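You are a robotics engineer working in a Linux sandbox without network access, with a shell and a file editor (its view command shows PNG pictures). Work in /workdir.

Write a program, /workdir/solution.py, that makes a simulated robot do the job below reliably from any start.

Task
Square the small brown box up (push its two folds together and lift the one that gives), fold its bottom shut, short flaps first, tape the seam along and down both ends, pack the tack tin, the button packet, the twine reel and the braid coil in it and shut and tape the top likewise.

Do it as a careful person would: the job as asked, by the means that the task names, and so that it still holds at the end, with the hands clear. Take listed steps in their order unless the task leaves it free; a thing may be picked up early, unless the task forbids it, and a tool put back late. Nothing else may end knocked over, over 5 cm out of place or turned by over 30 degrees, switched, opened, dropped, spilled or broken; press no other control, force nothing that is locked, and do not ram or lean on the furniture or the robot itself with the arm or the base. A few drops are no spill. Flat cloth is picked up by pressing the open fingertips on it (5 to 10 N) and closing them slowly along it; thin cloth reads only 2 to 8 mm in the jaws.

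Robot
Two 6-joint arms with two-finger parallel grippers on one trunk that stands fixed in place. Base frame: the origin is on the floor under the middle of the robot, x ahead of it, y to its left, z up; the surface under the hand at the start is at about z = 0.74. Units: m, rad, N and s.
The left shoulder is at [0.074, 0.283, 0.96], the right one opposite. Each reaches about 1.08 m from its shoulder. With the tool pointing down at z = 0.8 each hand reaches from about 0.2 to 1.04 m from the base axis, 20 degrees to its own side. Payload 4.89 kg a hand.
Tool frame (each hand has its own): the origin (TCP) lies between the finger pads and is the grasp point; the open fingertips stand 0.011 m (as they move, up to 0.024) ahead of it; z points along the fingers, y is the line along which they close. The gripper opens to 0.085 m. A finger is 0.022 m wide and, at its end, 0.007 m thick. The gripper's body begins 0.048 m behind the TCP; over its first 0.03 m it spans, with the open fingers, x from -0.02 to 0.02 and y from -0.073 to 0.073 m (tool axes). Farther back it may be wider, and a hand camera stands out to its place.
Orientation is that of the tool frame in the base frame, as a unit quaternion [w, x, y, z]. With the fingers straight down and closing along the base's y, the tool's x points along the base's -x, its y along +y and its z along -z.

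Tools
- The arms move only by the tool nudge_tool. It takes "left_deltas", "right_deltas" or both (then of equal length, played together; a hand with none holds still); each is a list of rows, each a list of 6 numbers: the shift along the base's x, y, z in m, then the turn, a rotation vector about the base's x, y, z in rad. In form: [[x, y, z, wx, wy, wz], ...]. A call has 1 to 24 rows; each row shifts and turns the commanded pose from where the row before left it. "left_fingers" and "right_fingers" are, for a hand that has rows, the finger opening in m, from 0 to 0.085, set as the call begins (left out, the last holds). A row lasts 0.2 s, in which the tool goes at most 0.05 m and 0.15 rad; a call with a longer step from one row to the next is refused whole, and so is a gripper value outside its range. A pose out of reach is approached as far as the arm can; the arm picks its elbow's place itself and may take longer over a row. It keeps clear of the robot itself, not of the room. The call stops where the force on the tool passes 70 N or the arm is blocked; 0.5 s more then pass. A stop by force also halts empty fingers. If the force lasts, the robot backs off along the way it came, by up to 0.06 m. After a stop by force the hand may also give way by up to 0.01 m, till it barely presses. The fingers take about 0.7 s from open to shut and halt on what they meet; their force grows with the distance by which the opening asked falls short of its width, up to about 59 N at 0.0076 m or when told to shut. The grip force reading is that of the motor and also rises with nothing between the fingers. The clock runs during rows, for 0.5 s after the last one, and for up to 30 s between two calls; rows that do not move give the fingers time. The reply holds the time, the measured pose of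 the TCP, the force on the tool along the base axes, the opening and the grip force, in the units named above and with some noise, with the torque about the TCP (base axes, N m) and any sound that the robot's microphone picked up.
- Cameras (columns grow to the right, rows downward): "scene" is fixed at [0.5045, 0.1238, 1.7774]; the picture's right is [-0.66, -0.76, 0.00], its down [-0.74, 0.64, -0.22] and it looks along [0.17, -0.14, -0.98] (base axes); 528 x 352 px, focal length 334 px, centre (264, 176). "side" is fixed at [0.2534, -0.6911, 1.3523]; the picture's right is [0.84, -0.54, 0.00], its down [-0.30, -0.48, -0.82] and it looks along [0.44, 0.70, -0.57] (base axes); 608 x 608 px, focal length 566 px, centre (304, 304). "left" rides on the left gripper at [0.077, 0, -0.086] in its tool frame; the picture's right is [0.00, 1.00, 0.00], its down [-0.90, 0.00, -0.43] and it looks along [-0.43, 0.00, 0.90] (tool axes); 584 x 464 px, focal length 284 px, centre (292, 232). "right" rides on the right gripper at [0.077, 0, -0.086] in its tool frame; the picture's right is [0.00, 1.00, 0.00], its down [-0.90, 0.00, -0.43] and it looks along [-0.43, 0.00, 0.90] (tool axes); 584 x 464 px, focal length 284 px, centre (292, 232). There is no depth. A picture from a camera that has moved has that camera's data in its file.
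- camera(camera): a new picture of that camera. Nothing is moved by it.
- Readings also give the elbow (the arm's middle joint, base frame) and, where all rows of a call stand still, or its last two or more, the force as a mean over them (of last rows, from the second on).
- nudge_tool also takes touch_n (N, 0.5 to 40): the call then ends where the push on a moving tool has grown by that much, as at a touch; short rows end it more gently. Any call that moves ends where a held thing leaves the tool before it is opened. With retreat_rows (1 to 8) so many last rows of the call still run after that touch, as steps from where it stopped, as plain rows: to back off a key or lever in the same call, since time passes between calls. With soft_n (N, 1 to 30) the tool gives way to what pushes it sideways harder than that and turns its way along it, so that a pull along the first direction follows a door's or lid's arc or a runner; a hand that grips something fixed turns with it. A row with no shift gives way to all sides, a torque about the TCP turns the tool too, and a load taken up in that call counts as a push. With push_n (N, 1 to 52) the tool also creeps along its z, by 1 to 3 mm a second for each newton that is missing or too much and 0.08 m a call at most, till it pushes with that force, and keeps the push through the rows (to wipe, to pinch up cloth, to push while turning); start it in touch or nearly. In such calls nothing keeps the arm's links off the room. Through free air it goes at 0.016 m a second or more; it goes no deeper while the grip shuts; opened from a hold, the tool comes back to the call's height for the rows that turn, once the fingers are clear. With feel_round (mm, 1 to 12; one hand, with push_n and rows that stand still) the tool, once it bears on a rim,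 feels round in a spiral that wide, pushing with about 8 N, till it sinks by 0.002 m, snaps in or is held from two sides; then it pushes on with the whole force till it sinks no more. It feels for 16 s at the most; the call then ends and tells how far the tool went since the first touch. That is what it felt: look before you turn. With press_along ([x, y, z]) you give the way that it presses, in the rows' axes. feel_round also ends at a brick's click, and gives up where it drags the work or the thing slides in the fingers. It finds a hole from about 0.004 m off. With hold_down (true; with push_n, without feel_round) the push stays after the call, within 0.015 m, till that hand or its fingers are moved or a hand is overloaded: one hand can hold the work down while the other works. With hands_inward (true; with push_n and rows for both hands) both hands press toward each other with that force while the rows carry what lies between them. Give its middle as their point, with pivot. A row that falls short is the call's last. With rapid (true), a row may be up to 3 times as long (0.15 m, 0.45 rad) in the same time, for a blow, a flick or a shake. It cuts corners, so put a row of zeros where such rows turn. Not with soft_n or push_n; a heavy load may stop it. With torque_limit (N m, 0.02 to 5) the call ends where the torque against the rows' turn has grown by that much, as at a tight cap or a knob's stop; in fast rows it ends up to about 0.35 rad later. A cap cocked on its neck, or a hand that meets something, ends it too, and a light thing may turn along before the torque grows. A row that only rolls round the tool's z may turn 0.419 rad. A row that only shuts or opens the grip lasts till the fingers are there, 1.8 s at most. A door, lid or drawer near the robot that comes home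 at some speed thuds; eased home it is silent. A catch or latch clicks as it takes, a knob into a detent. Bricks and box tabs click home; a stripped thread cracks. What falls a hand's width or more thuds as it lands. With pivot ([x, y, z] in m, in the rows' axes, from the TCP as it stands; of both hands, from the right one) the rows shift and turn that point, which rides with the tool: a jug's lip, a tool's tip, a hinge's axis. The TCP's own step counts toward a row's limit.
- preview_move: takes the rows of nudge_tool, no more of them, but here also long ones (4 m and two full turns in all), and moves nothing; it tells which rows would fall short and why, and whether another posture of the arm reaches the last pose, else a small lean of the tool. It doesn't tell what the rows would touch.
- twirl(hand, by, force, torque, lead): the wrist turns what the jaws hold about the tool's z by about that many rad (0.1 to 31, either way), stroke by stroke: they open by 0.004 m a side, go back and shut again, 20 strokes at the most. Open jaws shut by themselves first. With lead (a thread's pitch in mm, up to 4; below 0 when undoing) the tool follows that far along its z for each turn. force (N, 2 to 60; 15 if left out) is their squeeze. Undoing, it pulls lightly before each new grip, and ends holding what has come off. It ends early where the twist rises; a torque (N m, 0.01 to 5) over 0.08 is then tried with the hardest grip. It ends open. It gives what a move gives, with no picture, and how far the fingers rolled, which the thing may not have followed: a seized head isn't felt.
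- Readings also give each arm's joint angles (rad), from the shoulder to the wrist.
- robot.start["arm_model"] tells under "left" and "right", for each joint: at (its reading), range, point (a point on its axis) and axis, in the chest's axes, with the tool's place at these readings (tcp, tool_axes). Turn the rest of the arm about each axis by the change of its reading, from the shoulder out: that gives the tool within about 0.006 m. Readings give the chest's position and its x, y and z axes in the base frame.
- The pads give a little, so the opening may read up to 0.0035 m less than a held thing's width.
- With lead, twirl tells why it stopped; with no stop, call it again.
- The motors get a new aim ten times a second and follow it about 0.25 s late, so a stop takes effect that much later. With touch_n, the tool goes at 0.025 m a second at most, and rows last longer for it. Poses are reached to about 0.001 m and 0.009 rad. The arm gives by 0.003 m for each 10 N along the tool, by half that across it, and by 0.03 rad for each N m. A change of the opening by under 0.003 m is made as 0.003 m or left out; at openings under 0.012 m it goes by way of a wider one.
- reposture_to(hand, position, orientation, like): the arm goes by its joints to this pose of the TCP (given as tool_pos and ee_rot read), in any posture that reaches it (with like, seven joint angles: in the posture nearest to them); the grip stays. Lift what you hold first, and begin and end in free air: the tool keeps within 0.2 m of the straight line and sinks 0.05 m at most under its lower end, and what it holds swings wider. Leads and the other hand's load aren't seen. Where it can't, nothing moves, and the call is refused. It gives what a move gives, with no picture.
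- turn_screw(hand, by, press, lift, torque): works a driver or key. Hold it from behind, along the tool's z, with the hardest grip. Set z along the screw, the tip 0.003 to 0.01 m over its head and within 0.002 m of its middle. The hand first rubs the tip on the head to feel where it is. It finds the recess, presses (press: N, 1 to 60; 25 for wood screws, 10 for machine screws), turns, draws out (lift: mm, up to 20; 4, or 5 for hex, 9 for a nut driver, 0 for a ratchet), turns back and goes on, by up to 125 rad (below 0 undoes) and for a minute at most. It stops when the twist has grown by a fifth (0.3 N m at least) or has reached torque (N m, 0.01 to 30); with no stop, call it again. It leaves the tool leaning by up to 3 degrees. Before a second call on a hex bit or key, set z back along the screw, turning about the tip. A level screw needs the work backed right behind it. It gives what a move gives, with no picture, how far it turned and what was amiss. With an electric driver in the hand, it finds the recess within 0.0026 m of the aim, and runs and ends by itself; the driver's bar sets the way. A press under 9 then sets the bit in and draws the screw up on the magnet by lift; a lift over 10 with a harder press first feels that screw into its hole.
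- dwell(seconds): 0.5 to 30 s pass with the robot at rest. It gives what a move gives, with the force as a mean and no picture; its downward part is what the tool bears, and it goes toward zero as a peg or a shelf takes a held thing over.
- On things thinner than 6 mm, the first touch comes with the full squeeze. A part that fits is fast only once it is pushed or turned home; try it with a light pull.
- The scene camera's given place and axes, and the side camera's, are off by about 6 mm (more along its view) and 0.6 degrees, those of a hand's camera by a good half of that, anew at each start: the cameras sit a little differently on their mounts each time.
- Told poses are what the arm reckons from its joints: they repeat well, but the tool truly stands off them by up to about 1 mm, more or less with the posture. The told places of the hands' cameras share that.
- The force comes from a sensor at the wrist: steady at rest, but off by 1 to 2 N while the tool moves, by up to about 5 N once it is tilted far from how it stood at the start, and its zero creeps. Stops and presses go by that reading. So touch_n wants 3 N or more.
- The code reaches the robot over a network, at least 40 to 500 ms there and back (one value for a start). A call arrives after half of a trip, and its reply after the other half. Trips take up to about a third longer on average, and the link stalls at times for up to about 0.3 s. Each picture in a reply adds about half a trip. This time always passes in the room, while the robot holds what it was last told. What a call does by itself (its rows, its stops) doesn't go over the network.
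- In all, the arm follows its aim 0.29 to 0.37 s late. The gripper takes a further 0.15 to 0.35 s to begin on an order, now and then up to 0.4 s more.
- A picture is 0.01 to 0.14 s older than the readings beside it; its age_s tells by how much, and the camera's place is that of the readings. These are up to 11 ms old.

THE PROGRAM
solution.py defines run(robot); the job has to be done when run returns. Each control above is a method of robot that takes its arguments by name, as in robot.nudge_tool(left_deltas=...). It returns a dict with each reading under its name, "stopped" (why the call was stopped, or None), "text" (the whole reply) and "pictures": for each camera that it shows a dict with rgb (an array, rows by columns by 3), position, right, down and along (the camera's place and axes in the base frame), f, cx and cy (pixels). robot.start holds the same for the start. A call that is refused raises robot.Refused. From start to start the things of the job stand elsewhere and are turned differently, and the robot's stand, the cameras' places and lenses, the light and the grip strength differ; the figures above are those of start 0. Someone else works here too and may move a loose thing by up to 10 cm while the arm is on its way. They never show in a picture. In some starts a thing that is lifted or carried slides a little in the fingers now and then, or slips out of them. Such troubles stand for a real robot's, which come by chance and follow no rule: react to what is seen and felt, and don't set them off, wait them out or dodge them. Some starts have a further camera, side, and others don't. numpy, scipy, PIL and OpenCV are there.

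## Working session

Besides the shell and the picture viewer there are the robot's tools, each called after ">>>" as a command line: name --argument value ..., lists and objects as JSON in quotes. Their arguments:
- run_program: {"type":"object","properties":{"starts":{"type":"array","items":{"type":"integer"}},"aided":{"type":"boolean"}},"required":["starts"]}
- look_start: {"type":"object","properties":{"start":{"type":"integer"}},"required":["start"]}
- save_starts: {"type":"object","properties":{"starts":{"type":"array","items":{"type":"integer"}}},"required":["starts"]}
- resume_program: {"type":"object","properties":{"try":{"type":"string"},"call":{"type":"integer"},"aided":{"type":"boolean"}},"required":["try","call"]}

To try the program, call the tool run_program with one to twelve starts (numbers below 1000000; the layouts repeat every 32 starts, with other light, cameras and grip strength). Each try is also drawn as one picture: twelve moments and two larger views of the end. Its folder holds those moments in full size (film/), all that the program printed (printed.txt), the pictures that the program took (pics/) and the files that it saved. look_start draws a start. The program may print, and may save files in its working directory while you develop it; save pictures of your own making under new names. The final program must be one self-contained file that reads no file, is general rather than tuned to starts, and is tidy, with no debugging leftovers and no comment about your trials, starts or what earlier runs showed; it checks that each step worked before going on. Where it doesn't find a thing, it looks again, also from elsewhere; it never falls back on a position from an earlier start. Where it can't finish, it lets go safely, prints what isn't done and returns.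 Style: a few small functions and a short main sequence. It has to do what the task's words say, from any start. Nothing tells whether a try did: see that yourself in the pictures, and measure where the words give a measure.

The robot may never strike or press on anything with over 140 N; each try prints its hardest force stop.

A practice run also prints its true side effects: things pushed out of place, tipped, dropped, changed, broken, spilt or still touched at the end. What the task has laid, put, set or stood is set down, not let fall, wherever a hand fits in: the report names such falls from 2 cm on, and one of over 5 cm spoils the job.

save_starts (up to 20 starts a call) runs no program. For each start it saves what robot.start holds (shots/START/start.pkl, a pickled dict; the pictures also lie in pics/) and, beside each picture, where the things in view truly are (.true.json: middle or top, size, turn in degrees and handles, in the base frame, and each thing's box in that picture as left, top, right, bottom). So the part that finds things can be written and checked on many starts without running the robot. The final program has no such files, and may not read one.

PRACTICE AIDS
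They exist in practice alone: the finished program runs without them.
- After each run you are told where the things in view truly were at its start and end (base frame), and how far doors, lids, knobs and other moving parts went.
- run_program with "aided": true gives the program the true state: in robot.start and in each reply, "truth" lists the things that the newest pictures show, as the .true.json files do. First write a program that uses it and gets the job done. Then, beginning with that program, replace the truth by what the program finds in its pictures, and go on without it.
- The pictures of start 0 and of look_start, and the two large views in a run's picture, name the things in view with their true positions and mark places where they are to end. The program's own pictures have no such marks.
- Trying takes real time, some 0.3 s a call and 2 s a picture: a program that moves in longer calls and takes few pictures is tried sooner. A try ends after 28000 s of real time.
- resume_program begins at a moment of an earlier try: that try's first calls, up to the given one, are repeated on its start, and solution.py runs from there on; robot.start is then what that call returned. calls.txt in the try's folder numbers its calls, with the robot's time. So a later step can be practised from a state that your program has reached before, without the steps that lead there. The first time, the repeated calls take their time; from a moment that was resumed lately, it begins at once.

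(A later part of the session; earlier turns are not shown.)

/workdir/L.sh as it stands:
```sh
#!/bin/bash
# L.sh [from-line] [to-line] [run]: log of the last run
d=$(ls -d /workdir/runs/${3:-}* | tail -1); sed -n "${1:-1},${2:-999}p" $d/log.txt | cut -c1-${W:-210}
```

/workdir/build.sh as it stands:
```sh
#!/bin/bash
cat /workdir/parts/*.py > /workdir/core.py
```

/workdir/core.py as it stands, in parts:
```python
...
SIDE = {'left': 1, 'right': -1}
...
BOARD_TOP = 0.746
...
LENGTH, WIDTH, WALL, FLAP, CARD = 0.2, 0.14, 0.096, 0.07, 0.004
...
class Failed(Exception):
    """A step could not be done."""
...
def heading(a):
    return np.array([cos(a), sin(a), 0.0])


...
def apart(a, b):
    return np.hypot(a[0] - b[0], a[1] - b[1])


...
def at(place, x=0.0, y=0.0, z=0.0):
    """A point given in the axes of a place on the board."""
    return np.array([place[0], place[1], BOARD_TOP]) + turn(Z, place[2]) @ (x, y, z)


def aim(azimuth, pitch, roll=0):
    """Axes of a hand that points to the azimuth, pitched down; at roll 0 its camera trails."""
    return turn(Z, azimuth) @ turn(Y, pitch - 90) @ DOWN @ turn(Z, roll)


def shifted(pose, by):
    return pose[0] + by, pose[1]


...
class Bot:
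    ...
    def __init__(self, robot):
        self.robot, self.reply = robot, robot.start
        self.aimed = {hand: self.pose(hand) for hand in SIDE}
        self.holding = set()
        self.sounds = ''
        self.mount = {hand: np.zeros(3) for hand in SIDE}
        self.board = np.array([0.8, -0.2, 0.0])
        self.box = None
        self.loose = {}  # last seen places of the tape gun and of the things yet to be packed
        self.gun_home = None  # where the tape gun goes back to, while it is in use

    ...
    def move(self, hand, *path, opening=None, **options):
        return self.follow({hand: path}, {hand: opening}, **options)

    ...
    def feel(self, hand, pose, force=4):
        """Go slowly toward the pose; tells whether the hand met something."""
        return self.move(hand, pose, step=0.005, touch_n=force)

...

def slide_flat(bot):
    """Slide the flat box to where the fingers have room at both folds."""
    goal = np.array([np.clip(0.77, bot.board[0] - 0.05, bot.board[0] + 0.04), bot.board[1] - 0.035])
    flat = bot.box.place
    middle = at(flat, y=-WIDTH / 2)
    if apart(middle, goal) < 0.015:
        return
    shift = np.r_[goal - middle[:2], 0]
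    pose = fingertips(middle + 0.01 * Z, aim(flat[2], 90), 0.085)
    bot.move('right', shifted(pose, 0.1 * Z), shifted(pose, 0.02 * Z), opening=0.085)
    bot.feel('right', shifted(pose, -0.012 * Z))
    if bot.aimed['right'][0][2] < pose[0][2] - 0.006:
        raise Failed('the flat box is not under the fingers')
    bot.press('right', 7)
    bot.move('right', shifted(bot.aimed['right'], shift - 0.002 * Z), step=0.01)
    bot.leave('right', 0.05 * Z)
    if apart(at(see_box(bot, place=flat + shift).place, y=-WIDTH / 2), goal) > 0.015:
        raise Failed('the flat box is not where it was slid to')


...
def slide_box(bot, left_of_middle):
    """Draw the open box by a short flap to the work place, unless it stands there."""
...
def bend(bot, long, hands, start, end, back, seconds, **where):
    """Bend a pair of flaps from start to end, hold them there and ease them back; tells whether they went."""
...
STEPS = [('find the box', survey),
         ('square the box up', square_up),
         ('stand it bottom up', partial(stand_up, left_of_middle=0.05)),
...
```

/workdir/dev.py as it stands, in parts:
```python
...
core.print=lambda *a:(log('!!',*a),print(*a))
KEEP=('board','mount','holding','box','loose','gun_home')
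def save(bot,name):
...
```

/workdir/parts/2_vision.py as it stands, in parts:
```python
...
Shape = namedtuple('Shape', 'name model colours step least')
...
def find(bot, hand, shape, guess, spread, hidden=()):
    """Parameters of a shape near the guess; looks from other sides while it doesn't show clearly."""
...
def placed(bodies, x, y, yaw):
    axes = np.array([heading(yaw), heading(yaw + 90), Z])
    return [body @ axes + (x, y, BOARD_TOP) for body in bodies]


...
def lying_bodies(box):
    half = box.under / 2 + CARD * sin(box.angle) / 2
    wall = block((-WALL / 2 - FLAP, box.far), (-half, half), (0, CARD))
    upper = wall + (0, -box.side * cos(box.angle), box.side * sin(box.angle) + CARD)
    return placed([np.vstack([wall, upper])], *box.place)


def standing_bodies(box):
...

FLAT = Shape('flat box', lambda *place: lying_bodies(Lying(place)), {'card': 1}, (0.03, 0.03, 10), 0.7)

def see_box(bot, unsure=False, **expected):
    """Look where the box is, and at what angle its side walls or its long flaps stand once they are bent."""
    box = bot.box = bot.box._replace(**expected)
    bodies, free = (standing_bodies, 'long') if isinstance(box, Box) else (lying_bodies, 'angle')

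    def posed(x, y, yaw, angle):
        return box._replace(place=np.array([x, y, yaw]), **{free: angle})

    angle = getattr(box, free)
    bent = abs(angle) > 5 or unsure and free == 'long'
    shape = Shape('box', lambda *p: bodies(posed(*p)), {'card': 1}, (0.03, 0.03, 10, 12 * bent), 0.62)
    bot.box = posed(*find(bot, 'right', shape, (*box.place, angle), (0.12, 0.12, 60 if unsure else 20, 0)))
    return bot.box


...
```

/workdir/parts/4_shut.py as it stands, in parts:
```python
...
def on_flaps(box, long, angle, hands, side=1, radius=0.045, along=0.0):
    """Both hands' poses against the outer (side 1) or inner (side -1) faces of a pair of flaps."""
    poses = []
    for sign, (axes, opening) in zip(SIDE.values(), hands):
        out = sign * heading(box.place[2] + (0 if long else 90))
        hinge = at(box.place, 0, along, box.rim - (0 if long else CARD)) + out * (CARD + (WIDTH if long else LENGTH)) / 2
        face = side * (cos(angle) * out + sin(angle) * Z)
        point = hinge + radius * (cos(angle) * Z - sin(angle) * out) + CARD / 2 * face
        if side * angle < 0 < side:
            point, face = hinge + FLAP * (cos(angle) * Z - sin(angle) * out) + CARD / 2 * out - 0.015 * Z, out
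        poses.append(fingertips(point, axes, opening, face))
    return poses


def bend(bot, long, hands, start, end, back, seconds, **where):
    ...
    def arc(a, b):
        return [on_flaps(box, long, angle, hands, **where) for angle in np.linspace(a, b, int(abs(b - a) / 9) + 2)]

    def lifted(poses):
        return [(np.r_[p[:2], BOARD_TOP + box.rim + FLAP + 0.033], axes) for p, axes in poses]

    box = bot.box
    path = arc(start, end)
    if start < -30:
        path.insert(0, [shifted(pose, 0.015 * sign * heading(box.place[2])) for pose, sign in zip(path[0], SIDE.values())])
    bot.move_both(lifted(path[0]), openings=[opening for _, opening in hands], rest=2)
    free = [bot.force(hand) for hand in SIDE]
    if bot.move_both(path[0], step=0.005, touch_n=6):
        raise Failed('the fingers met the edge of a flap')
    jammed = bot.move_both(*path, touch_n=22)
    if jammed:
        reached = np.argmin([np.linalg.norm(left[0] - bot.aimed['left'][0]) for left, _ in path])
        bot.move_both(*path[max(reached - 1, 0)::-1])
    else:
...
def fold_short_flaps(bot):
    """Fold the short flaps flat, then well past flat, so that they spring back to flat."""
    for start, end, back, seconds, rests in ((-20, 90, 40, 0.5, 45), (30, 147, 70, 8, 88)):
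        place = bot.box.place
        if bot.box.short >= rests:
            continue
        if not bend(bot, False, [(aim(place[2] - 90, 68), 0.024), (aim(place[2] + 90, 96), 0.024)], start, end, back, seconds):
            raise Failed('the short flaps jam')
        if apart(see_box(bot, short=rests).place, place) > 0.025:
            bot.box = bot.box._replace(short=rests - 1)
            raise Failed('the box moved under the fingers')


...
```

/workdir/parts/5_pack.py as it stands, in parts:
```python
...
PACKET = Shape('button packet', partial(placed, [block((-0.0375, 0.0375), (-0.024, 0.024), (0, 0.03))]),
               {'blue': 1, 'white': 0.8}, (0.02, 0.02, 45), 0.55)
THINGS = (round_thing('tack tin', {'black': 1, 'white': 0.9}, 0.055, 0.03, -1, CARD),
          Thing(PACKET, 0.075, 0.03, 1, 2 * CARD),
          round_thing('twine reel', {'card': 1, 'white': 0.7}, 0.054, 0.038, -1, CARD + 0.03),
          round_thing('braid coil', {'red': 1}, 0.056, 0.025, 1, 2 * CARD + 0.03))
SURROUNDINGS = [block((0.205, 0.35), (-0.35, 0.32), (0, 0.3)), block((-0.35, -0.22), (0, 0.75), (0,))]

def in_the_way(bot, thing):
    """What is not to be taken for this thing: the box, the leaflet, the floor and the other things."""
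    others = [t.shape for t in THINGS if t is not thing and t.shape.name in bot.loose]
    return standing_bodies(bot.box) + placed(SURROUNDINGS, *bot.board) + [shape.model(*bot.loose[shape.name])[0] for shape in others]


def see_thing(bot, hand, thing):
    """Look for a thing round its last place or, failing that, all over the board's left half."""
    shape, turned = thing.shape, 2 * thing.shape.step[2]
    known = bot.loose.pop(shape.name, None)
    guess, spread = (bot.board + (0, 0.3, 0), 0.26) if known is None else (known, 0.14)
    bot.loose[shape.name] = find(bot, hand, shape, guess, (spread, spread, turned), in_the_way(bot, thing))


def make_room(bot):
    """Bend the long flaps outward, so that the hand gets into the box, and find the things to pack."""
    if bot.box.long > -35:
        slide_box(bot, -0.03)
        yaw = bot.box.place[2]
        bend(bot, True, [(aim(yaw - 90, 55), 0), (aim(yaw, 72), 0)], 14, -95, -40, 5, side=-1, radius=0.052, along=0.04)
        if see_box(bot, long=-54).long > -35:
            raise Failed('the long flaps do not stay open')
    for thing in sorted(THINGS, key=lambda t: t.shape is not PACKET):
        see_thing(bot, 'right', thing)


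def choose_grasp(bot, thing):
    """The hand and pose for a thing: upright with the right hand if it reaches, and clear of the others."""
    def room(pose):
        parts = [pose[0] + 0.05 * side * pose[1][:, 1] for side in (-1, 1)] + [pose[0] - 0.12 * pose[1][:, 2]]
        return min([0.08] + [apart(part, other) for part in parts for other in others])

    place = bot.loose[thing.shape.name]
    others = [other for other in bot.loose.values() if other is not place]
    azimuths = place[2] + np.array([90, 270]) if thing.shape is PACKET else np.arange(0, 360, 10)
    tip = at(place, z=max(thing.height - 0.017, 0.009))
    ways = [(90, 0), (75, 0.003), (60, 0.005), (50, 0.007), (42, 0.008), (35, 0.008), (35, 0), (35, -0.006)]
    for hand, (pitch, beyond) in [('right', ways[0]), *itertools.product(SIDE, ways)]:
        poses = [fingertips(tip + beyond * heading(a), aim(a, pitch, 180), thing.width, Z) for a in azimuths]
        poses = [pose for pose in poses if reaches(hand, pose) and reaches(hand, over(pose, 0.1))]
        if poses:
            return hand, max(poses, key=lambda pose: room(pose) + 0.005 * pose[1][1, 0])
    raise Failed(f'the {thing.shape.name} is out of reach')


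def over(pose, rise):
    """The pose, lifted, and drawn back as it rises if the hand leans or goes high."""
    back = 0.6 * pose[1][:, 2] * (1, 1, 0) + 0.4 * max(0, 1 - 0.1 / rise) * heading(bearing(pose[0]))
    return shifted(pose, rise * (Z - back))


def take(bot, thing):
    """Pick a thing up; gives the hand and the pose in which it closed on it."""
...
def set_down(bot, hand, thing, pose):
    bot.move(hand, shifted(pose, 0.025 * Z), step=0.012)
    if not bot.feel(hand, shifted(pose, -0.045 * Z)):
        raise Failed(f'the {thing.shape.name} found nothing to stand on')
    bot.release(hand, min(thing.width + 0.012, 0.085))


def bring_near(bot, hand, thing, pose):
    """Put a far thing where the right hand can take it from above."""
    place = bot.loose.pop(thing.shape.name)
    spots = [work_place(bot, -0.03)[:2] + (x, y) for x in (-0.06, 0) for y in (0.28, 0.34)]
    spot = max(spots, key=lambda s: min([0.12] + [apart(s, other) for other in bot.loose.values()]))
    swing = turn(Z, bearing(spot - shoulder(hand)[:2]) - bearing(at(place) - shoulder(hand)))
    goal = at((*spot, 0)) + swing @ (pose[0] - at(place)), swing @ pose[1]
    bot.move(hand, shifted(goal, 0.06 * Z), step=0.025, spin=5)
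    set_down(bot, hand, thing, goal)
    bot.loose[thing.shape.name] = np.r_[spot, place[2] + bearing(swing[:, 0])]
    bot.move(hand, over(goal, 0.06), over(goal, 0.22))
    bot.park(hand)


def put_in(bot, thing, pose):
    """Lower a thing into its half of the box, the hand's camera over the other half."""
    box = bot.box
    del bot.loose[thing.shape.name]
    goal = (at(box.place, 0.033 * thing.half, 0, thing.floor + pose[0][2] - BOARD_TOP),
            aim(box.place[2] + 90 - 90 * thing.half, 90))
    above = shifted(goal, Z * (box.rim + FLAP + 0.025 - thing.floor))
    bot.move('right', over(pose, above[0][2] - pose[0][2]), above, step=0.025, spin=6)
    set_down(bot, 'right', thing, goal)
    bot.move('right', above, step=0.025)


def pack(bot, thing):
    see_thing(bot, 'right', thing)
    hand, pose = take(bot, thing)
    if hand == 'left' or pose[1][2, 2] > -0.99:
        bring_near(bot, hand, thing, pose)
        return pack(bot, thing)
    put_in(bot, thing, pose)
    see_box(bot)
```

View /workdir/v/a.png

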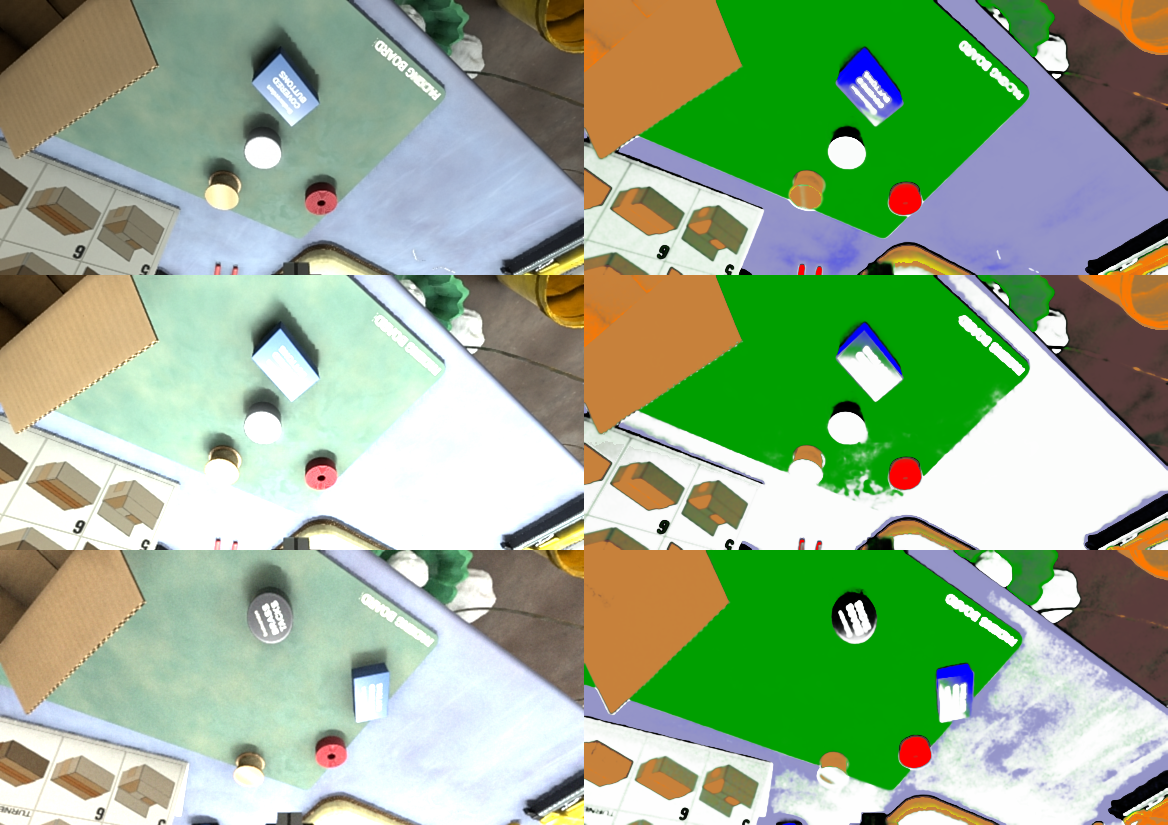

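```bash
cd /workdir; W=200 ./L.sh 20 75 049_start12 | grep -v "back_off\|cam$" | cut -c1-190; for r in 051_start106 051_start110 051_start114; do awk '/== step 1 /,/== step 5 /' runs/$r/log.txt | grep -E " (tin|packet|reel|coil)\[" | cut -c1-30,90-250 | head -4; done
```

```text
   FIT6 flat box [0.856, -0.281, -4.031] q=0.96
14 t36 survey:419 |l [.52 .44 1.11] F[0 0 0]
== step 1 square the box up from call 14
15 t40 slide_flat:439 |r [.852 -.35 .787] F[0 0 0] w85.3 g0
16 t42 slide_flat:440 |r [.852 -.35 .769] F[0 0 2] TOUCH
17 t45 slide_flat:443 |r [.852 -.35 .769] F[-2 0 7]
18 t47 slide_flat:444 |r [.825 -.334 .768] F[4 -2 7] in[.791 -.263 .819]/-4/0
19 t49 slide_flat:445 |r [.823 -.334 .813] F[0 0 0]
20 t52 slide_flat:446 |r [.69 -.349 1.082] F[-1 -1 1]
   FIT7 box [0.832, -0.265, -4.188, 1.2] q=0.95
22 t58 lift_fold:478 |l [.825 -.145 .801] F[-1 -1 2] w0.0 g35 |r [.813 -.52 .8] F[0 0 1] w50.4 g0
23 t61 lift_fold:479 |l [.825 -.145 .772] F[-1 0 6] |r [.813 -.52 .769] F[0 0 1]
24 t64 lift_fold:481 |l [.829 -.154 .772] F[-1 39 12] |r [.813 -.511 .77] F[-4 -42 1] tin[.738 -.132 .761]/-18/0
25 t67 lift_fold:485 |l [.828 -.148 .771] F[1 19 7] |r [.815 -.496 .852] F[-2 -24 5] tin[.737 -.126 .761]/-17/0 in[.792 -.235 .842]/-4/0
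26 t72 lift_fold:487 |l [.825 -.145 .771] F[-2 -2 6] |r [.813 -.52 .77] F[-1 0 0] tin[.735 -.119 .761]/-18/0 in[.79 -.261 .819]/-4/0
!! Trouble: the fold does not give
33 t94 persist:1027 |r [.692 -.349 1.081] F[-2 0 1]
   FIT8 box [0.831, -0.262, -4.031, 1.2] q=0.95
35 t102 lift_fold:478 |l [.825 -.145 .799] F[-2 -1 2] w0.0 g35 |r [.812 -.517 .799] F[0 -1 0] w50.0 g0
36 t104 lift_fold:479 |l [.824 -.145 .772] F[0 0 7] |r [.813 -.517 .769] F[0 0 1]
37 t107 lift_fold:481 |l [.829 -.152 .771] F[-1 43 12] |r [.814 -.509 .77] F[-3 -45 1] tin[.736 -.124 .761]/-20/0
38 t110 lift_fold:485 |l [.828 -.146 .771] F[1 21 7] |r [.815 -.494 .852] F[-2 -27 6] tin[.735 -.12 .761]/-20/0 in[.793 -.234 .842]/-4/0
39 t115 lift_fold:487 |l [.824 -.146 .771] F[0 -2 5] |r [.812 -.517 .769] F[-1 0 0] tin[.733 -.114 .761]/-21/0 in[.789 -.259 .819]/-4/0
!! Trouble: the fold does not give
46 t138 persist:1027 |r [.694 -.347 1.08] F[-1 -1 0]
   FIT9 box [0.83, -0.262, -3.875, 1.2] q=0.96
48 t144 lift_fold:478 |l [.822 -.142 .801] F[-1 -1 3] w0.0 g36 |r [.814 -.517 .798] F[0 0 1] w50.4 g0
49 t147 lift_fold:479 |l [.822 -.143 .772] F[0 -1 4] |r [.814 -.517 .769] F[-1 0 2]
50 t150 lift_fold:481 |l [.825 -.151 .771] F[-2 43 10] |r [.815 -.508 .769] F[-3 -45 1] tin[.733 -.12 .761]/-22/0
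51 t153 lift_fold:485 |l [.824 -.145 .77] F[0 20 6] |r [.816 -.493 .851] F[-1 -26 6] in[.792 -.233 .842]/-4/0
52 t158 lift_fold:487 |l [.821 -.143 .771] F[-1 -1 3] |r [.814 -.516 .768] F[-1 2 3] tin[.729 -.112 .761]/-23/0 in[.789 -.258 .819]/-4/0
!! Trouble: the fold does not give
59 t181 persist:1027 |r [.692 -.347 1.082] F[-1 -1 0]
   FIT10 box [0.83, -0.261, -3.562, 1.2] q=0.96
27 t70 lift_fold:495 |l [.776 43 .764]/0/5 lw=46
30 t80 square_up:518 |r [.786 
```

```bash
cd /workdir; for r in runs/04[789]* runs/051*; do echo -n "$(basename $r) "; grep -A1 -E "lift_fold:4(81|80|79).*F\[-?[0-9]+ [2-6][0-9] " $r/log.txt | grep -E "lift_fold" | sed -E 's/^[0-9]+ t[0-9]+ lift_fold:[0-9]+ //; s/\|l \[[^ ]* [^ ]* ([^ ]*)\]/l \1/; s/\|r \[[^ ]* [^ ]* ([^ ]*)\]/r \1/; s/ (in|tin)\[.*//; s/ [a-z]w=.*//' | tail -2 | tr '\n' '|'; echo; done
```

```text
047_start6 
048_start0 l .768 F[-11 49 4] r .772 F[4 -47 1]|l .768 F[-2 8 -4] r .85 F[1 -6 2]|
048_start21 l .768 F[-7 48 8] r .772 F[1 -48 2]|l .767 F[-1 8 -1] r .85 F[0 -7 2]|
048_start3 l .768 F[-4 44 6] r .771 F[0 -44 1]|l .768 F[-1 5 0] r .849 F[0 -5 1]|
048_start8 l .767 F[-4 48 5] r .771 F[0 -48 1]|l .768 F[0 7 -1] r .85 F[0 -7 2]|
049_start1 l .769 F[-2 44 4] r .77 F[0 -44 0]|l .769 F[1 4 -1] r .849 F[-1 -5 1]|
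049_start11 l .769 F[-2 44 3] r .771 F[-2 -46 3]|l .769 F[-1 6 -2] r .85 F[-1 -6 2]|
049_start12 l .77 F[-3 42 11] r .771 F[-3 -43 1]|l .77 F[0 4 5] r .85 F[-1 -6 1]|
049_start15 l .768 F[-5 50 6] r .771 F[0 -46 2]|l .767 F[1 11 0] r .851 F[0 -8 4]|
049_start32 l .768 F[-6 46 4] r .772 F[3 -49 0]|l .768 F[0 7 -2] r .851 F[-1 -7 2]|
049_start53 l .767 F[-4 47 8] r .771 F[0 -47 2]|l .767 F[0 8 -1] r .85 F[0 -7 3]|
051_start106 
051_start109 
051_start110 
051_start113 
051_start114 
051_start115 
```

```bash
cd /workdir; python3 - <<'E'
def sub(p,a,b):
    s=open(p).read(); assert s.count(a)==1,(p,a,s.count(a)); open(p,'w').write(s.replace(a,b))
sub('parts/3_square.py','''def slide_flat(bot):
    """Slide the flat box to where the fingers have room at both folds."""
    goal = np.array([np.clip(0.77, bot.board[0] - 0.05, bot.board[0] + 0.04), bot.board[1] - 0.035])
    flat = bot.box.place
''','''def flat_middle(bot):
    """Where the middle of the flat box has to lie for the fingers to have room at both folds."""
    return np.array([np.clip(0.77, bot.board[0] - 0.05, bot.board[0] + 0.04), bot.board[1] - 0.035])


def slide_flat(bot):
    flat, goal = bot.box.place, flat_middle(bot)
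''')
sub('parts/2_vision.py','''FLAT = Shape(''','''def box_bodies(box):
    return standing_bodies(box) if isinstance(box, Box) else lying_bodies(box)


FLAT = Shape(''')
sub('parts/2_vision.py',"""    bodies, free = (standing_bodies, 'long') if isinstance(box, Box) else (lying_bodies, 'angle')
""","""    free = 'long' if isinstance(box, Box) else 'angle'
""")
sub('parts/2_vision.py',"lambda *p: bodies(posed(*p))","lambda *p: box_bodies(posed(*p))")
s=open('parts/5_pack.py').read()
a=s.index('def in_the_way'); b=s.index('def choose_grasp')
s=s[:a]+'''def in_the_way(bot, thing):
    """What is not to be taken for this thing: the box, the leaflet, the floor and the other things."""
    others = [t.shape.model(*bot.loose[t.shape.name])[0] for t in THINGS if t is not thing and t.shape.name in bot.loose]
    return box_bodies(bot.box) + placed(SURROUNDINGS, *bot.board) + others


def see_thing(bot, thing):
    """Look for a thing round its last place or, failing that, all over the board's left half."""
    shape, turned = thing.shape, 2 * thing.shape.step[2]
    known = bot.loose.pop(shape.name, None)
    guess, spread = (bot.board + (0, 0.3, 0), 0.26) if known is None else (known, 0.14)
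    bot.loose[shape.name] = find(bot, 'right', shape, guess, (spread, spread, turned), in_the_way(bot, thing))


'''+s[b:]
a=s.index('def put_in')
s=s[:a]+'''def put_in(bot, thing, pose):
    """Lower a thing into its half of the box, the hand's camera over the other half."""
    box, name = bot.box, thing.shape.name
    del bot.loose[name]
    goal = (at(box.place, 0.033 * thing.half, 0, thing.floor + pose[0][2] - BOARD_TOP),
            aim(box.place[2] + 90 - 90 * thing.half, 90))
    above = shifted(goal, Z * (box.rim + FLAP + 0.025 - thing.floor))
    lifted = over(pose, above[0][2] - pose[0][2])
    bot.move('right', lifted, above, step=0.025, spin=6)
    bot.packed.add(name)
    if bot.feel('right', shifted(goal, 0.025 * Z), 6):
        bot.packed.remove(name)
        bot.move('right', above, lifted, over(pose, 0.06), step=0.025, spin=6)
        raise Failed(f'the {name} does not go into the box')
    set_down(bot, 'right', thing, goal)
    bot.move('right', above, step=0.025)


def find_things(bot):
    """Find the things to pack, and move aside what lies where the left hand reaches for the flat box."""
    knuckle = flat_middle(bot) + (-0.087, (LENGTH + WIDTH) / 2 + 0.011)
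    for thing in sorted(THINGS, key=lambda t: t.shape is not PACKET):
        see_thing(bot, thing)
    for thing in THINGS:
        if apart(bot.loose[thing.shape.name], knuckle) < 0.04 + thing.width / 2:
            bring_near(bot, thing, *take(bot, thing))


def open_top(bot):
    """Bend the long flaps outward, so that the hand gets into the box."""
    if bot.box.long <= -35:
        return
    slide_box(bot, -0.03)
    hands = [(aim(bot.box.place[2] - 90, 55), 0), (aim(bot.box.place[2], 72), 0)]
    bend(bot, True, hands, 14, -95, -40, 5, side=-1, radius=0.052, along=0.04)
    if see_box(bot, long=-54).long > -35:
        raise Failed('the long flaps do not stay open')


def pack(bot, thing):
    while thing.shape.name not in bot.packed:
        see_thing(bot, thing)
        hand, pose = take(bot, thing)
        if hand == 'right' and pose[1][2, 2] < -0.99:
            put_in(bot, thing, pose)
        else:
            bring_near(bot, thing, hand, pose)
    see_box(bot)


'''
s=s.replace('def bring_near(bot, hand, thing, pose):','def bring_near(bot, thing, hand, pose):').replace('"""Put a far thing where the right hand can take it from above."""','"""Put a held thing where the right hand can take it from above."""')
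open('parts/5_pack.py','w').write(s)
sub('parts/1_base.py',"        self.gun_home = None","        self.packed = set()\n        self.gun_home = None")
sub('parts/6_main.py',"""         ('square the box up', square_up),""","""         ('find the things to pack', find_things),
         ('square the box up', square_up),""")
sub('parts/6_main.py',"make_room","open_top")
sub('dev.py',"'loose',","'loose','packed',")
E
./build.sh; awk 'length>120{print FILENAME": "FNR": "length}' parts/*.py; python3 mock.py 12 10 28 | grep -v 'box ' | grep -v "lift_fold\|bend"; python3 -m pyflakes core.py 2>&1 | head
```

```text
parts/4_shut.py: 8: 121
parts/4_shut.py: 28: 123
parts/4_shut.py: 54: 127
parts/5_pack.py: 25: 121
calls 329 time 1103.6
set_down:960<bring_near                rlow   n=2 0.009@10:kn 0.004@12:kn
set_down:962<bring_near                rlow   n=2 0.009@10:kn 0.004@12:kn
set_down:960<put_in                    rlow   n=3 0.001@28:kn 0.001@12:kn 0.001@10:kn
set_down:962<put_in                    rlow   n=3 0.001@28:kn 0.001@12:kn 0.001@10:kn
set_down:960<bring_near                llow   n=3 0.028@28:bx 0.009@12:kn 0.008@10:kn
set_down:962<bring_near                llow   n=3 0.028@28:bx 0.009@12:kn 0.008@10:kn
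python3.13: No module named pyflakes
```

```bash
cd /workdir; python3 - <<'E'
def sub(p,a,b):
    s=open(p).read(); assert s.count(a)==1,(p,a,s.count(a)); open(p,'w').write(s.replace(a,b))
sub('parts/5_pack.py','''    while thing.shape.name not in bot.packed:
        see_thing(bot, thing)
''','''    for _ in range(3):
        if thing.shape.name in bot.packed:
            return see_box(bot)
        see_thing(bot, thing)
''')
sub('parts/5_pack.py','''            bring_near(bot, thing, hand, pose)
    see_box(bot)
''','''            bring_near(bot, thing, hand, pose)
    raise Failed(f'the right hand does not get over the {thing.shape.name}')
''')
sub('parts/5_pack.py','''    others = [t.shape.model(*bot.loose[t.shape.name])[0] for t in THINGS if t is not thing and t.shape.name in bot.loose]
    return box_bodies(bot.box) + placed(SURROUNDINGS, *bot.board) + others
''','''    others = [t.shape for t in THINGS if t is not thing and t.shape.name in bot.loose]
    bodies = [shape.model(*bot.loose[shape.name])[0] for shape in others]
    return box_bodies(bot.box) + placed(SURROUNDINGS, *bot.board) + bodies
''')
sub('parts/4_shut.py','''    poses = []
    for sign, (axes, opening) in zip(SIDE.values(), hands):
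        out = sign * heading(box.place[2] + (0 if long else 90))
        hinge = at(box.place, 0, along, box.rim - (0 if long else CARD)) + out * (CARD + (WIDTH if long else LENGTH)) / 2
''','''    poses = []
    azimuth, height, span = (0, box.rim, WIDTH) if long else (90, box.rim - CARD, LENGTH)
    for sign, (axes, opening) in zip(SIDE.values(), hands):
        out = sign * heading(box.place[2] + azimuth)
        hinge = at(box.place, 0, along, height) + out * (span + CARD) / 2
''')
sub('parts/4_shut.py','''    if start < -30:
        path.insert(0, [shifted(pose, 0.015 * sign * heading(box.place[2])) for pose, sign in zip(path[0], SIDE.values())])
''','''    if start < -30:  # come down well outside flaps that lean outward
        path.insert(0, [shifted(p, 0.015 * sign * heading(box.place[2])) for p, sign in zip(path[0], SIDE.values())])
''')
sub('parts/4_shut.py','''        if not bend(bot, False, [(aim(place[2] - 90, 68), 0.024), (aim(place[2] + 90, 96), 0.024)], start, end, back, seconds):
''','''        hands = [(aim(place[2] - 90, 68), 0.024), (aim(place[2] + 90, 96), 0.024)]
        if not bend(bot, False, hands, start, end, back, seconds):
''')
E
./build.sh; awk 'length>120{print FILENAME": "FNR": "length}' parts/*.py; python3 mock.py 12 10 28 | head -1
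```

```text
calls 329 time 1103.6
```

>>> run_program --starts '[140,156,53,135]' --aided true

```text
start 140: the program ran to its end; ended at 1142 s after 425 calls; force stops 0; side effects: none; picture: runs/054_start140/film.png
truly, at the start (base frame, m): small brown box middle [0.858, -0.28, 0.748], turned -94.0 degrees; tack tin middle [0.737, -0.127, 0.761], turned -15.0 degrees; small brown box inside top [0.816, -0.277, 0.819], turned -94.0 degrees; button packet middle [0.785, 0.127, 0.761], turned -43.0 degrees; twine reel middle [0.976, -0.084, 0.765], turned -179.0 degrees; braid coil middle [0.959, 0.111, 0.758], turned 87.0 degrees; small brown box back bottom flap middle [0.764, -0.414, 0.757], turned to 0.0 degrees (shut 90.0, open 0.0); small brown box front bottom flap middle [0.774, -0.274, 0.748], turned to 0.0 degrees (shut 90.0, open 0.0); small brown box left bottom flap middle [0.78, -0.245, 0.754], turned to 0.0 degrees (shut 90.0, open 0.0); small brown box back wall middle [0.848, -0.42, 0.757], turned to 178.0 degrees (shut 90.0, open 0.0); small brown box left wall middle [0.86, -0.25, 0.754], turned to 2.0 degrees (shut 90.0, open 0.0); packing board middle [0.876, -0.298, 0.743], turned -91.0 degrees
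truly, at the end (base frame, m): small brown box middle [0.763, -0.312, 0.796], turned 148.0 degrees; tack tin middle [0.786, -0.273, 0.764], turned -40.0 degrees; small brown box inside top [0.801, -0.251, 0.754], turned 148.0 degrees; button packet middle [0.816, -0.222, 0.768], turned 149.0 degrees; twine reel middle [0.784, -0.274, 0.798], turned 149.0 degrees; braid coil middle [0.818, -0.221, 0.796], turned -140.0 degrees; small brown box front top flap middle [0.782, -0.281, 0.844], turned to 90.3 degrees (shut 90.0, open 0.0); small brown box right top flap middle [0.743, -0.214, 0.84], turned to 90.0 degrees (shut 90.0, open 0.0); small brown box right wall middle [0.712, -0.196, 0.796], turned to 88.0 degrees (shut 90.0, open 0.0); yellow air stapler hose coupler middle [0.656, 0.682, 0.762], turned -82.0 degrees
truly, parts that move: small brown box back bottom flap turns from 90 (shut) to 0 (open) degrees: 0 at the start, -2 to 90.3 on the way, 90 at the end; small brown box front bottom flap turns from 90 (shut) to 0 (open) degrees: 0 at the start, 0 to 90.3 on the way, 90 at the end; small brown box left bottom flap turns from 90 (shut) to 0 (open) degrees: 0 at the start, 0 to 145.8 on the way, 89.7 at the end; small brown box back wall turns from 90 (shut) to 0 (open) degrees: 178 at the start, 45 to 178 on the way, 92 at the end; small brown box left wall turns from 90 (shut) to 0 (open) degrees: 2 at the start, 2 to 135 on the way, 88 at the end; small brown box left top flap turns from 90 (shut) to 0 (open) degrees: 0 at the start, -4.4 to 143.9 on the way, 90 at the end; small brown box front top flap turns from 90 (shut) to 0 (open) degrees: 0 at the start, -95.3 to 90.3 on the way, 90.3 at the end; small brown box back top flap turns from 90 (shut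) to 0 (open) degrees: 0 at the start, -90.2 to 90.3 on the way, 90.3 at the end
Trouble: the fingers met the twine reel from above

start 156: the program ran to its end; ended at 1050 s after 393 calls; force stops 0; side effects: none; picture: runs/054_start156/film.png
truly, at the start (base frame, m): small brown box middle [0.875, -0.21, 0.748], turned -90.0 degrees; tack tin middle [0.743, -0.066, 0.761], turned 28.0 degrees; small brown box inside top [0.833, -0.21, 0.819], turned -90.0 degrees; button packet middle [0.807, 0.136, 0.761], turned -59.0 degrees; twine reel middle [1.034, -0.039, 0.765], turned -10.0 degrees; braid coil middle [1.029, 0.108, 0.758], turned -110.0 degrees; small brown box back bottom flap middle [0.791, -0.35, 0.757], turned to 0.0 degrees (shut 90.0, open 0.0); small brown box right bottom flap middle [0.795, -0.38, 0.75], turned to -0.0 degrees (shut 90.0, open 0.0); small brown box front bottom flap middle [0.791, -0.21, 0.748], turned to 0.0 degrees (shut 90.0, open 0.0); small brown box left bottom flap middle [0.795, -0.18, 0.754], turned to 0.0 degrees (shut 90.0, open 0.0); small brown box back wall middle [0.875, -0.35, 0.757], turned to 178.0 degrees (shut 90.0, open 0.0); small brown box right wall middle [0.875, -0.38, 0.75], turned to 2.0 degrees (shut 90.0, open 0.0); packing board middle [0.88, -0.28, 0.743], turned -90.0 degrees; small brown box left wall middle [0.875, -0.18, 0.754], turned to 2.0 degrees (shut 90.0, open 0.0)
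truly, at the end (base frame, m): small brown box middle [0.767, -0.294, 0.796], turned 149.0 degrees; tack tin middle [0.789, -0.255, 0.764], turned -4.0 degrees; small brown box inside top [0.803, -0.232, 0.754], turned 149.0 degrees; button packet middle [0.822, -0.201, 0.768], turned -30.0 degrees; twine reel middle [0.79, -0.258, 0.798], turned -49.0 degrees; braid coil middle [0.819, -0.201, 0.796], turned 25.0 degrees; small brown box front top flap middle [0.785, -0.263, 0.844], turned to 90.3 degrees (shut 90.0, open 0.0); small brown box right top flap middle [0.746, -0.197, 0.84], turned to 90.0 degrees (shut 90.0, open 0.0); yellow air stapler hose coupler middle [0.656, 0.682, 0.762], turned -82.0 degrees
truly, parts that move: small brown box back bottom flap turns from 90 (shut) to 0 (open) degrees: 0 at the start, -2.1 to 90.3 on the way, 90 at the end; small brown box right bottom flap turns from 90 (shut) to 0 (open) degrees: -0 at the start, -0 to 145 on the way, 89.7 at the end; small brown box front bottom flap turns from 90 (shut) to 0 (open) degrees: 0 at the start, 0 to 90.3 on the way, 90 at the end; small brown box left bottom flap turns from 90 (shut) to 0 (open) degrees: 0 at the start, 0 to 144.1 on the way, 89.7 at the end; small brown box back wall turns from 90 (shut) to 0 (open) degrees: 178 at the start, 45 to 178 on the way, 90.9 at the end; small brown box right wall turns from 90 (shut) to 0 (open) degrees: 2 at the start, 2 to 135 on the way, 89.1 at the end; small brown box left wall turns from 90 (shut) to 0 (open) degrees: 2 at the start, 2 to 135 on the way, 89.1 at the end; small brown box back top flap turns from 90 (shut) to 0 (open) degrees: 0 at the start, -89.8 to 90.3 on the way, 90.3 at the end

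start 53: the program ran to its end; ended at 1350 s after 486 calls; force stops 0; side effects: none; picture: runs/054_start53/film.png
truly, at the start (base frame, m): small brown box middle [0.719, -0.166, 0.748], turned -89.0 degrees; tack tin middle [0.749, 0.218, 0.759], turned -105.0 degrees; small brown box inside top [0.676, -0.167, 0.819], turned -89.0 degrees; button packet middle [0.624, 0.036, 0.761], turned -65.0 degrees; twine reel middle [0.871, 0.046, 0.765], turned 36.0 degrees; braid coil middle [0.781, 0.124, 0.758], turned -89.0 degrees; small brown box back bottom flap middle [0.636, -0.307, 0.757], turned to 0.0 degrees (shut 90.0, open 0.0); small brown box right bottom flap middle [0.64, -0.337, 0.75], turned to -0.0 degrees (shut 90.0, open 0.0); small brown box back wall middle [0.72, -0.306, 0.757], turned to 178.0 degrees (shut 90.0, open 0.0); small brown box right wall middle [0.72, -0.337, 0.75], turned to 2.0 degrees (shut 90.0, open 0.0); small brown box front bottom flap middle [0.635, -0.167, 0.748], turned to 0.0 degrees (shut 90.0, open 0.0); small brown box left bottom flap middle [0.638, -0.137, 0.754], turned to 0.0 degrees (shut 90.0, open 0.0); packing board middle [0.724, -0.236, 0.743], turned -89.0 degrees; small brown box left wall middle [0.718, -0.136, 0.754], turned to 2.0 degrees (shut 90.0, open 0.0); small brown box back top flap middle [0.804, -0.306, 0.757], turned to 0.0 degrees (shut 90.0, open 0.0); small brown box right top flap middle [0.8, -0.336, 0.75], turned to -0.0 degrees (shut 90.0, open 0.0)
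truly, at the end (base frame, m): small brown box middle [0.64, -0.264, 0.796], turned 151.0 degrees; tack tin middle [0.666, -0.223, 0.764], turned -109.0 degrees; small brown box inside top [0.674, -0.201, 0.754], turned 151.0 degrees; button packet middle [0.69, -0.175, 0.768], turned -29.0 degrees; twine reel middle [0.663, -0.226, 0.798], turned -3.0 degrees; braid coil middle [0.688, -0.176, 0.796], turned 49.0 degrees; small brown box front top flap middle [0.657, -0.233, 0.844], turned to 90.3 degrees (shut 90.0, open 0.0); small brown box right top flap middle [0.616, -0.17, 0.84], turned to 90.0 degrees (shut 90.0, open 0.0); small brown box left top flap middle [0.733, -0.233, 0.84], turned to 90.0 degrees (shut 90.0, open 0.0); small brown box back top flap middle [0.692, -0.17, 0.844], turned to 90.3 degrees (shut 90.0, open 0.0); red tape gun middle [0.728, -0.56, 0.775], turned 1.0 degrees; yellow air stapler magazine slide middle [0.615, 0.668, 0.762], slid to 0.0 (shut 0.0, open 0.11); small brown box right wall middle [0.585, -0.153, 0.796], turned to 90.2 degrees (shut 90.0, open 0.0); small brown box front bottom flap middle [0.657, -0.233, 0.748], turned to 90.0 degrees (shut 90.0, open 0.0); small brown box left wall middle [0.764, -0.25, 0.796], turned to 90.2 degrees (shut 90.0, open 0.0)
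truly, parts that move: small brown box back bottom flap turns from 90 (shut) to 0 (open) degrees: 0 at the start, -1.9 to 90.4 on the way, 90 at the end; small brown box right bottom flap turns from 90 (shut) to 0 (open) degrees: -0 at the start, -0 to 146.5 on the way, 89.7 at the end; small brown box back wall turns from 90 (shut) to 0 (open) degrees: 178 at the start, 45 to 178 on the way, 89.8 at the end; small brown box right wall turns from 90 (shut) to 0 (open) degrees: 2 at the start, 2 to 135 on the way, 90.2 at the end; small brown box front bottom flap turns from 90 (shut) to 0 (open) degrees: 0 at the start, 0 to 90.4 on the way, 90 at the end; small brown box left bottom flap turns from 90 (shut) to 0 (open) degrees: 0 at the start, 0 to 144.7 on the way, 89.7 at the end; small brown box left wall turns from 90 (shut) to 0 (open) degrees: 2 at the start, 2 to 135 on the way, 90.2 at the end; small brown box back top flap turns from 90 (shut) to 0 (open) degrees: 0 at the start, -89 to 90.3 on the way, 90.3 at the end
Trouble: the tape is not stuck in one piece
Trouble: the tape gun has slid in the fingers

start 135: the program ran to its end; ended at 1270 s after 459 calls; force stops 0; side effects: none; picture: runs/054_start135/film.png
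truly, at the start (base frame, m): tack tin middle [0.759, 0.015, 0.761], turned 4.0 degrees; small brown box inside top [0.833, -0.16, 0.819], turned -90.0 degrees; button packet middle [0.774, 0.158, 0.761], turned -127.0 degrees; twine reel middle [1.032, 0.103, 0.765], turned -42.0 degrees; braid coil middle [0.954, 0.219, 0.757], turned 102.0 degrees; small brown box back bottom flap middle [0.791, -0.3, 0.757], turned to 0.0 degrees (shut 90.0, open 0.0); small brown box right bottom flap middle [0.795, -0.33, 0.75], turned to -0.0 degrees (shut 90.0, open 0.0); small brown box front bottom flap middle [0.791, -0.16, 0.748], turned to 0.0 degrees (shut 90.0, open 0.0); small brown box left bottom flap middle [0.795, -0.13, 0.754], turned to 0.0 degrees (shut 90.0, open 0.0)
truly, at the end (base frame, m): small brown box middle [0.766, -0.261, 0.796], turned 148.0 degrees; tack tin middle [0.786, -0.226, 0.764], turned -26.0 degrees; small brown box inside top [0.804, -0.2, 0.754], turned 148.0 degrees; button packet middle [0.821, -0.17, 0.768], turned -31.0 degrees; twine reel middle [0.783, -0.226, 0.798], turned -79.0 degrees; braid coil middle [0.823, -0.169, 0.796], turned -129.0 degrees; small brown box front top flap middle [0.785, -0.231, 0.844], turned to 90.3 degrees (shut 90.0, open 0.0); small brown box right top flap middle [0.746, -0.164, 0.84], turned to 90.0 degrees (shut 90.0, open 0.0)
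truly, parts that move: small brown box back bottom flap turns from 90 (shut) to 0 (open) degrees: 0 at the start, -2.1 to 90.3 on the way, 90 at the end; small brown box right bottom flap turns from 90 (shut) to 0 (open) degrees: -0 at the start, -0 to 148.5 on the way, 89.7 at the end; small brown box front bottom flap turns from 90 (shut) to 0 (open) degrees: 0 at the start, 0 to 90.4 on the way, 90 at the end; small brown box left bottom flap turns from 90 (shut) to 0 (open) degrees: 0 at the start, 0 to 146 on the way, 89.7 at the end; small brown box back wall turns from 90 (shut) to 0 (open) degrees: 178 at the start, 45 to 178 on the way, 91.6 at the end; small brown box right wall turns from 90 (shut) to 0 (open) degrees: 2 at the start, 2 to 135 on the way, 88.4 at the end; small brown box left wall turns from 90 (shut) to 0 (open) degrees: 2 at the start, 2 to 135 on the way, 88.4 at the end; small brown box back top flap turns from 90 (shut) to 0 (open) degrees: 0 at the start, -90.1 to 90.3 on the way, 90.3 at the end
Trouble: it slipped out of the fingers
Trouble: the twine reel is not in the fingers
Trouble: it slipped out of the fingers
```

```bash
cd /workdir; python3 ev.py 054; n=$(grep -n "not stuck" runs/054_start53/log.txt | cut -d: -f1); sed -n "$((n-62)),$((n))p" runs/054_start53/log.txt | grep -E "^[0-9]+ +(\[|0|SEAT| )|HEARD|!!" | cut -c1-150 | tr -s ' '
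```

```text
054_start135 calls 459 last step 14  tin[ 1 32 18]/0 packet[  1 -34  22]/0 reel[ 4 33 52]/0 coil[  0 -36  50]/0 gun [11  1  0] 0 box [0.804, -0.2] 148.0
     [s5 L140] it slipped out of the fingers
     [s11 L335] the twine reel is not in the fingers
     [s14 L468] it slipped out of the fingers
054_start140 calls 425 last step 14  tin[ 1 27 18]/0 packet[  3 -33  22]/0 reel[ 2 29 52]/0 coil[  1 -34  50]/0 gun [3 1 0] 0 box [0.801, -0.251] 148.0
     [s11 L306] the fingers met the twine reel from above
054_start156 calls 393 last step 14  tin[ 0 27 18]/0 packet[  0 -36  22]/0 reel[-2 29 52]/0 coil[  2 -35  50]/0 gun [0 1 0] -1 box [0.803, -0.232] 149.0
054_start53 calls 486 last step 14  tin[-4 23 18]/0 packet[ -1 -30  22]/0 reel[-2 27 52]/0 coil[  0 -29  50]/0 gun [2 1 0] 0 box [0.674, -0.201] 151.0
     [s5 L171] the tape is not stuck in one piece
     [s14 L485] the tape gun has slid in the fingers
108 SEAT [203 72 123] y-380.4 z-139.9 lean89.7 Ft-0.6 Fz0.4 inhand[-1. -0. -1.] ([0.668, -0.199], -30.0)
114 SEAT [203 71 123] y-138.0 z-62.9 lean-10.3 Ft-1.1 Fz-5.0 inhand[ 0. 1. -1.] ([0.668, -0.199], -30.0)
117 t314 run_tape:831 |r [.813 -.287 1.089] F[10 -1 -6] HEARD rip, rip gun[.825 -.29 1.043]/149/90
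118 t316 run_tape:832 |r [.812 -.285 1.111] F[4 3 -5] HEARD rip gun[.822 -.287 1.065]/149/90
121 t326 run_tape:837 |r [.725 -.235 1.102] F[4 2 4] HEARD snap, rip, rip gun[.734 -.237 1.055]/149/90 rb=91
129 t348 run_tape:845 |r [.559 -.137 1.061] F[5 1 2] HEARD rip gun[.6 -.157 1.049]/-30/90
130 t353 run_tape:845 |r [.474 -.087 1.057] F[6 1 4] HEARD rip, rip, rip gun[.514 -.108 1.047]/-31/90
133 t360 run_tape:848 |r [.463 -.079 1.044] F[-2 5 -5] HEARD rip gun[.503 -.099 1.029]/-31/90
134 t363 run_tape:848 |r [.463 -.079 .999] F[-1 5 -5] HEARD rip gun[.503 -.099 .984]/-31/90
135 t366 run_tape:851 |r [.488 -.095 1.02] F[-2 6 -6] HEARD snap gun[.525 -.113 .997]/-31/90
!! Trouble: the tape is not stuck in one piece
```

```bash
cd /workdir; sed -n "130,150p" runs/054_start53/log.txt | cut -c1-170 | tr -s ' '; echo; for r in runs/05[14]*; do echo -n "$(basename $r): "; grep -E "run_tape" $r/log.txt | grep HEARD | sed -E 's/.*HEARD ([a-z, ]*).*/\1/; s/ ?gun$//; s/rip/r/g; s/[, ]//g; s/snap/S/g' | tr '\n' ' '; echo; done
```

```text
103 t272 take_gun:765 |r [.622 -.579 .878] F[2 -1 1]
104 cam
 FIT22 tape gun [0.864, -0.613, -1.188] q=0.43
105 t274 take_gun:767 |r [.682 -.578 .829] F[1 0 1]
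106 t278 take_gun:768 |r [.682 -.578 .779] F[2 0 1]
107 t280 take_gun:770 |r [.682 -.578 .779] F[0 0 0] w22.1 g54
108 cam
108 SEAT [203 72 123] y-380.4 z-139.9 lean89.7 Ft-0.6 Fz0.4 inhand[-1. -0. -1.] ([0.668, -0.199], -30.0)
109 t284 take_gun:776 |r [.682 -.578 .809] F[2 0 -4] gun[.725 -.56 .805]/0/0
110 t287 run_tape:824 |r [.682 -.578 .98] F[1 0 -4] gun[.726 -.561 .976]/0/0
111 t293 run_tape:825 |r [.754 -.468 1.039] F[2 1 -4] gun[.743 -.426 1.022]/88/34
112 t299 run_tape:825 |r [.827 -.358 1.1] F[3 2 -5] gun[.813 -.353 1.054]/146/77
113 t303 run_tape:825 |r [.844 -.304 1.029] F[3 3 -5] gun[.854 -.305 .982]/149/90
114 cam
114 SEAT [203 71 123] y-138.0 z-62.9 lean-10.3 Ft-1.1 Fz-5.0 inhand[ 0. 1. -1.] ([0.668, -0.199], -30.0)
115 t306 run_tape:828 |r [.821 -.291 1.03] F[4 3 -5] TOUCH gun[.832 -.293 .983]/149/90
116 t310 run_tape:831 |r [.817 -.289 1.03] F[9 0 -6] gun[.828 -.292 .984]/150/90
117 t314 run_tape:831 |r [.813 -.287 1.089] F[10 -1 -6] HEARD rip, rip gun[.825 -.29 1.043]/149/90
118 t316 run_tape:832 |r [.812 -.285 1.111] F[4 3 -5] HEARD rip gun[.822 -.287 1.065]/149/90
119 t317 run_tape:833 |r [.808 -.283 1.112] F[4 3 -5] gun[.818 -.285 1.065]/148/90
120 t321 run_tape:837 |r [.809 -.285 1.101] F[9 0 5] gun[.82 -.288 1.054]/147/90

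051_start106: rr r rrr rrr r r S r rSrr r rrr rrr r rSr rS 
051_start109: rr r rrr rrr r r S r rSrr r rrr rrr r rSr rS 
051_start110: rr r rrr rrr r r S r rSrr r rrr rrr r rSr S 
051_start113: rr r rrr rrr r r S r rSrr r rrr r rrr r rSr rS 
051_start114: rr r rrr rrr r r S r rSrr r rrr rrr r rSr S 
051_start115: rr r rrr rrr r r S r rSrr r rrr rrr r rSr rS 
054_start135: thud rr r rrr rrr r r r S r rSrr r rrr rrr r rSr rS 
054_start140: rr r rrr rrr r r S r rSrr r rrr r rrr r rSr S 
054_start156: rr r rrr rrr r r S r rSrr r rrr rrr r rSr rS 
054_start53: rr r Srr r rrr r r S rr r rrr rrr r r S r rSrrreel r rrr rrr r rSr S 
```

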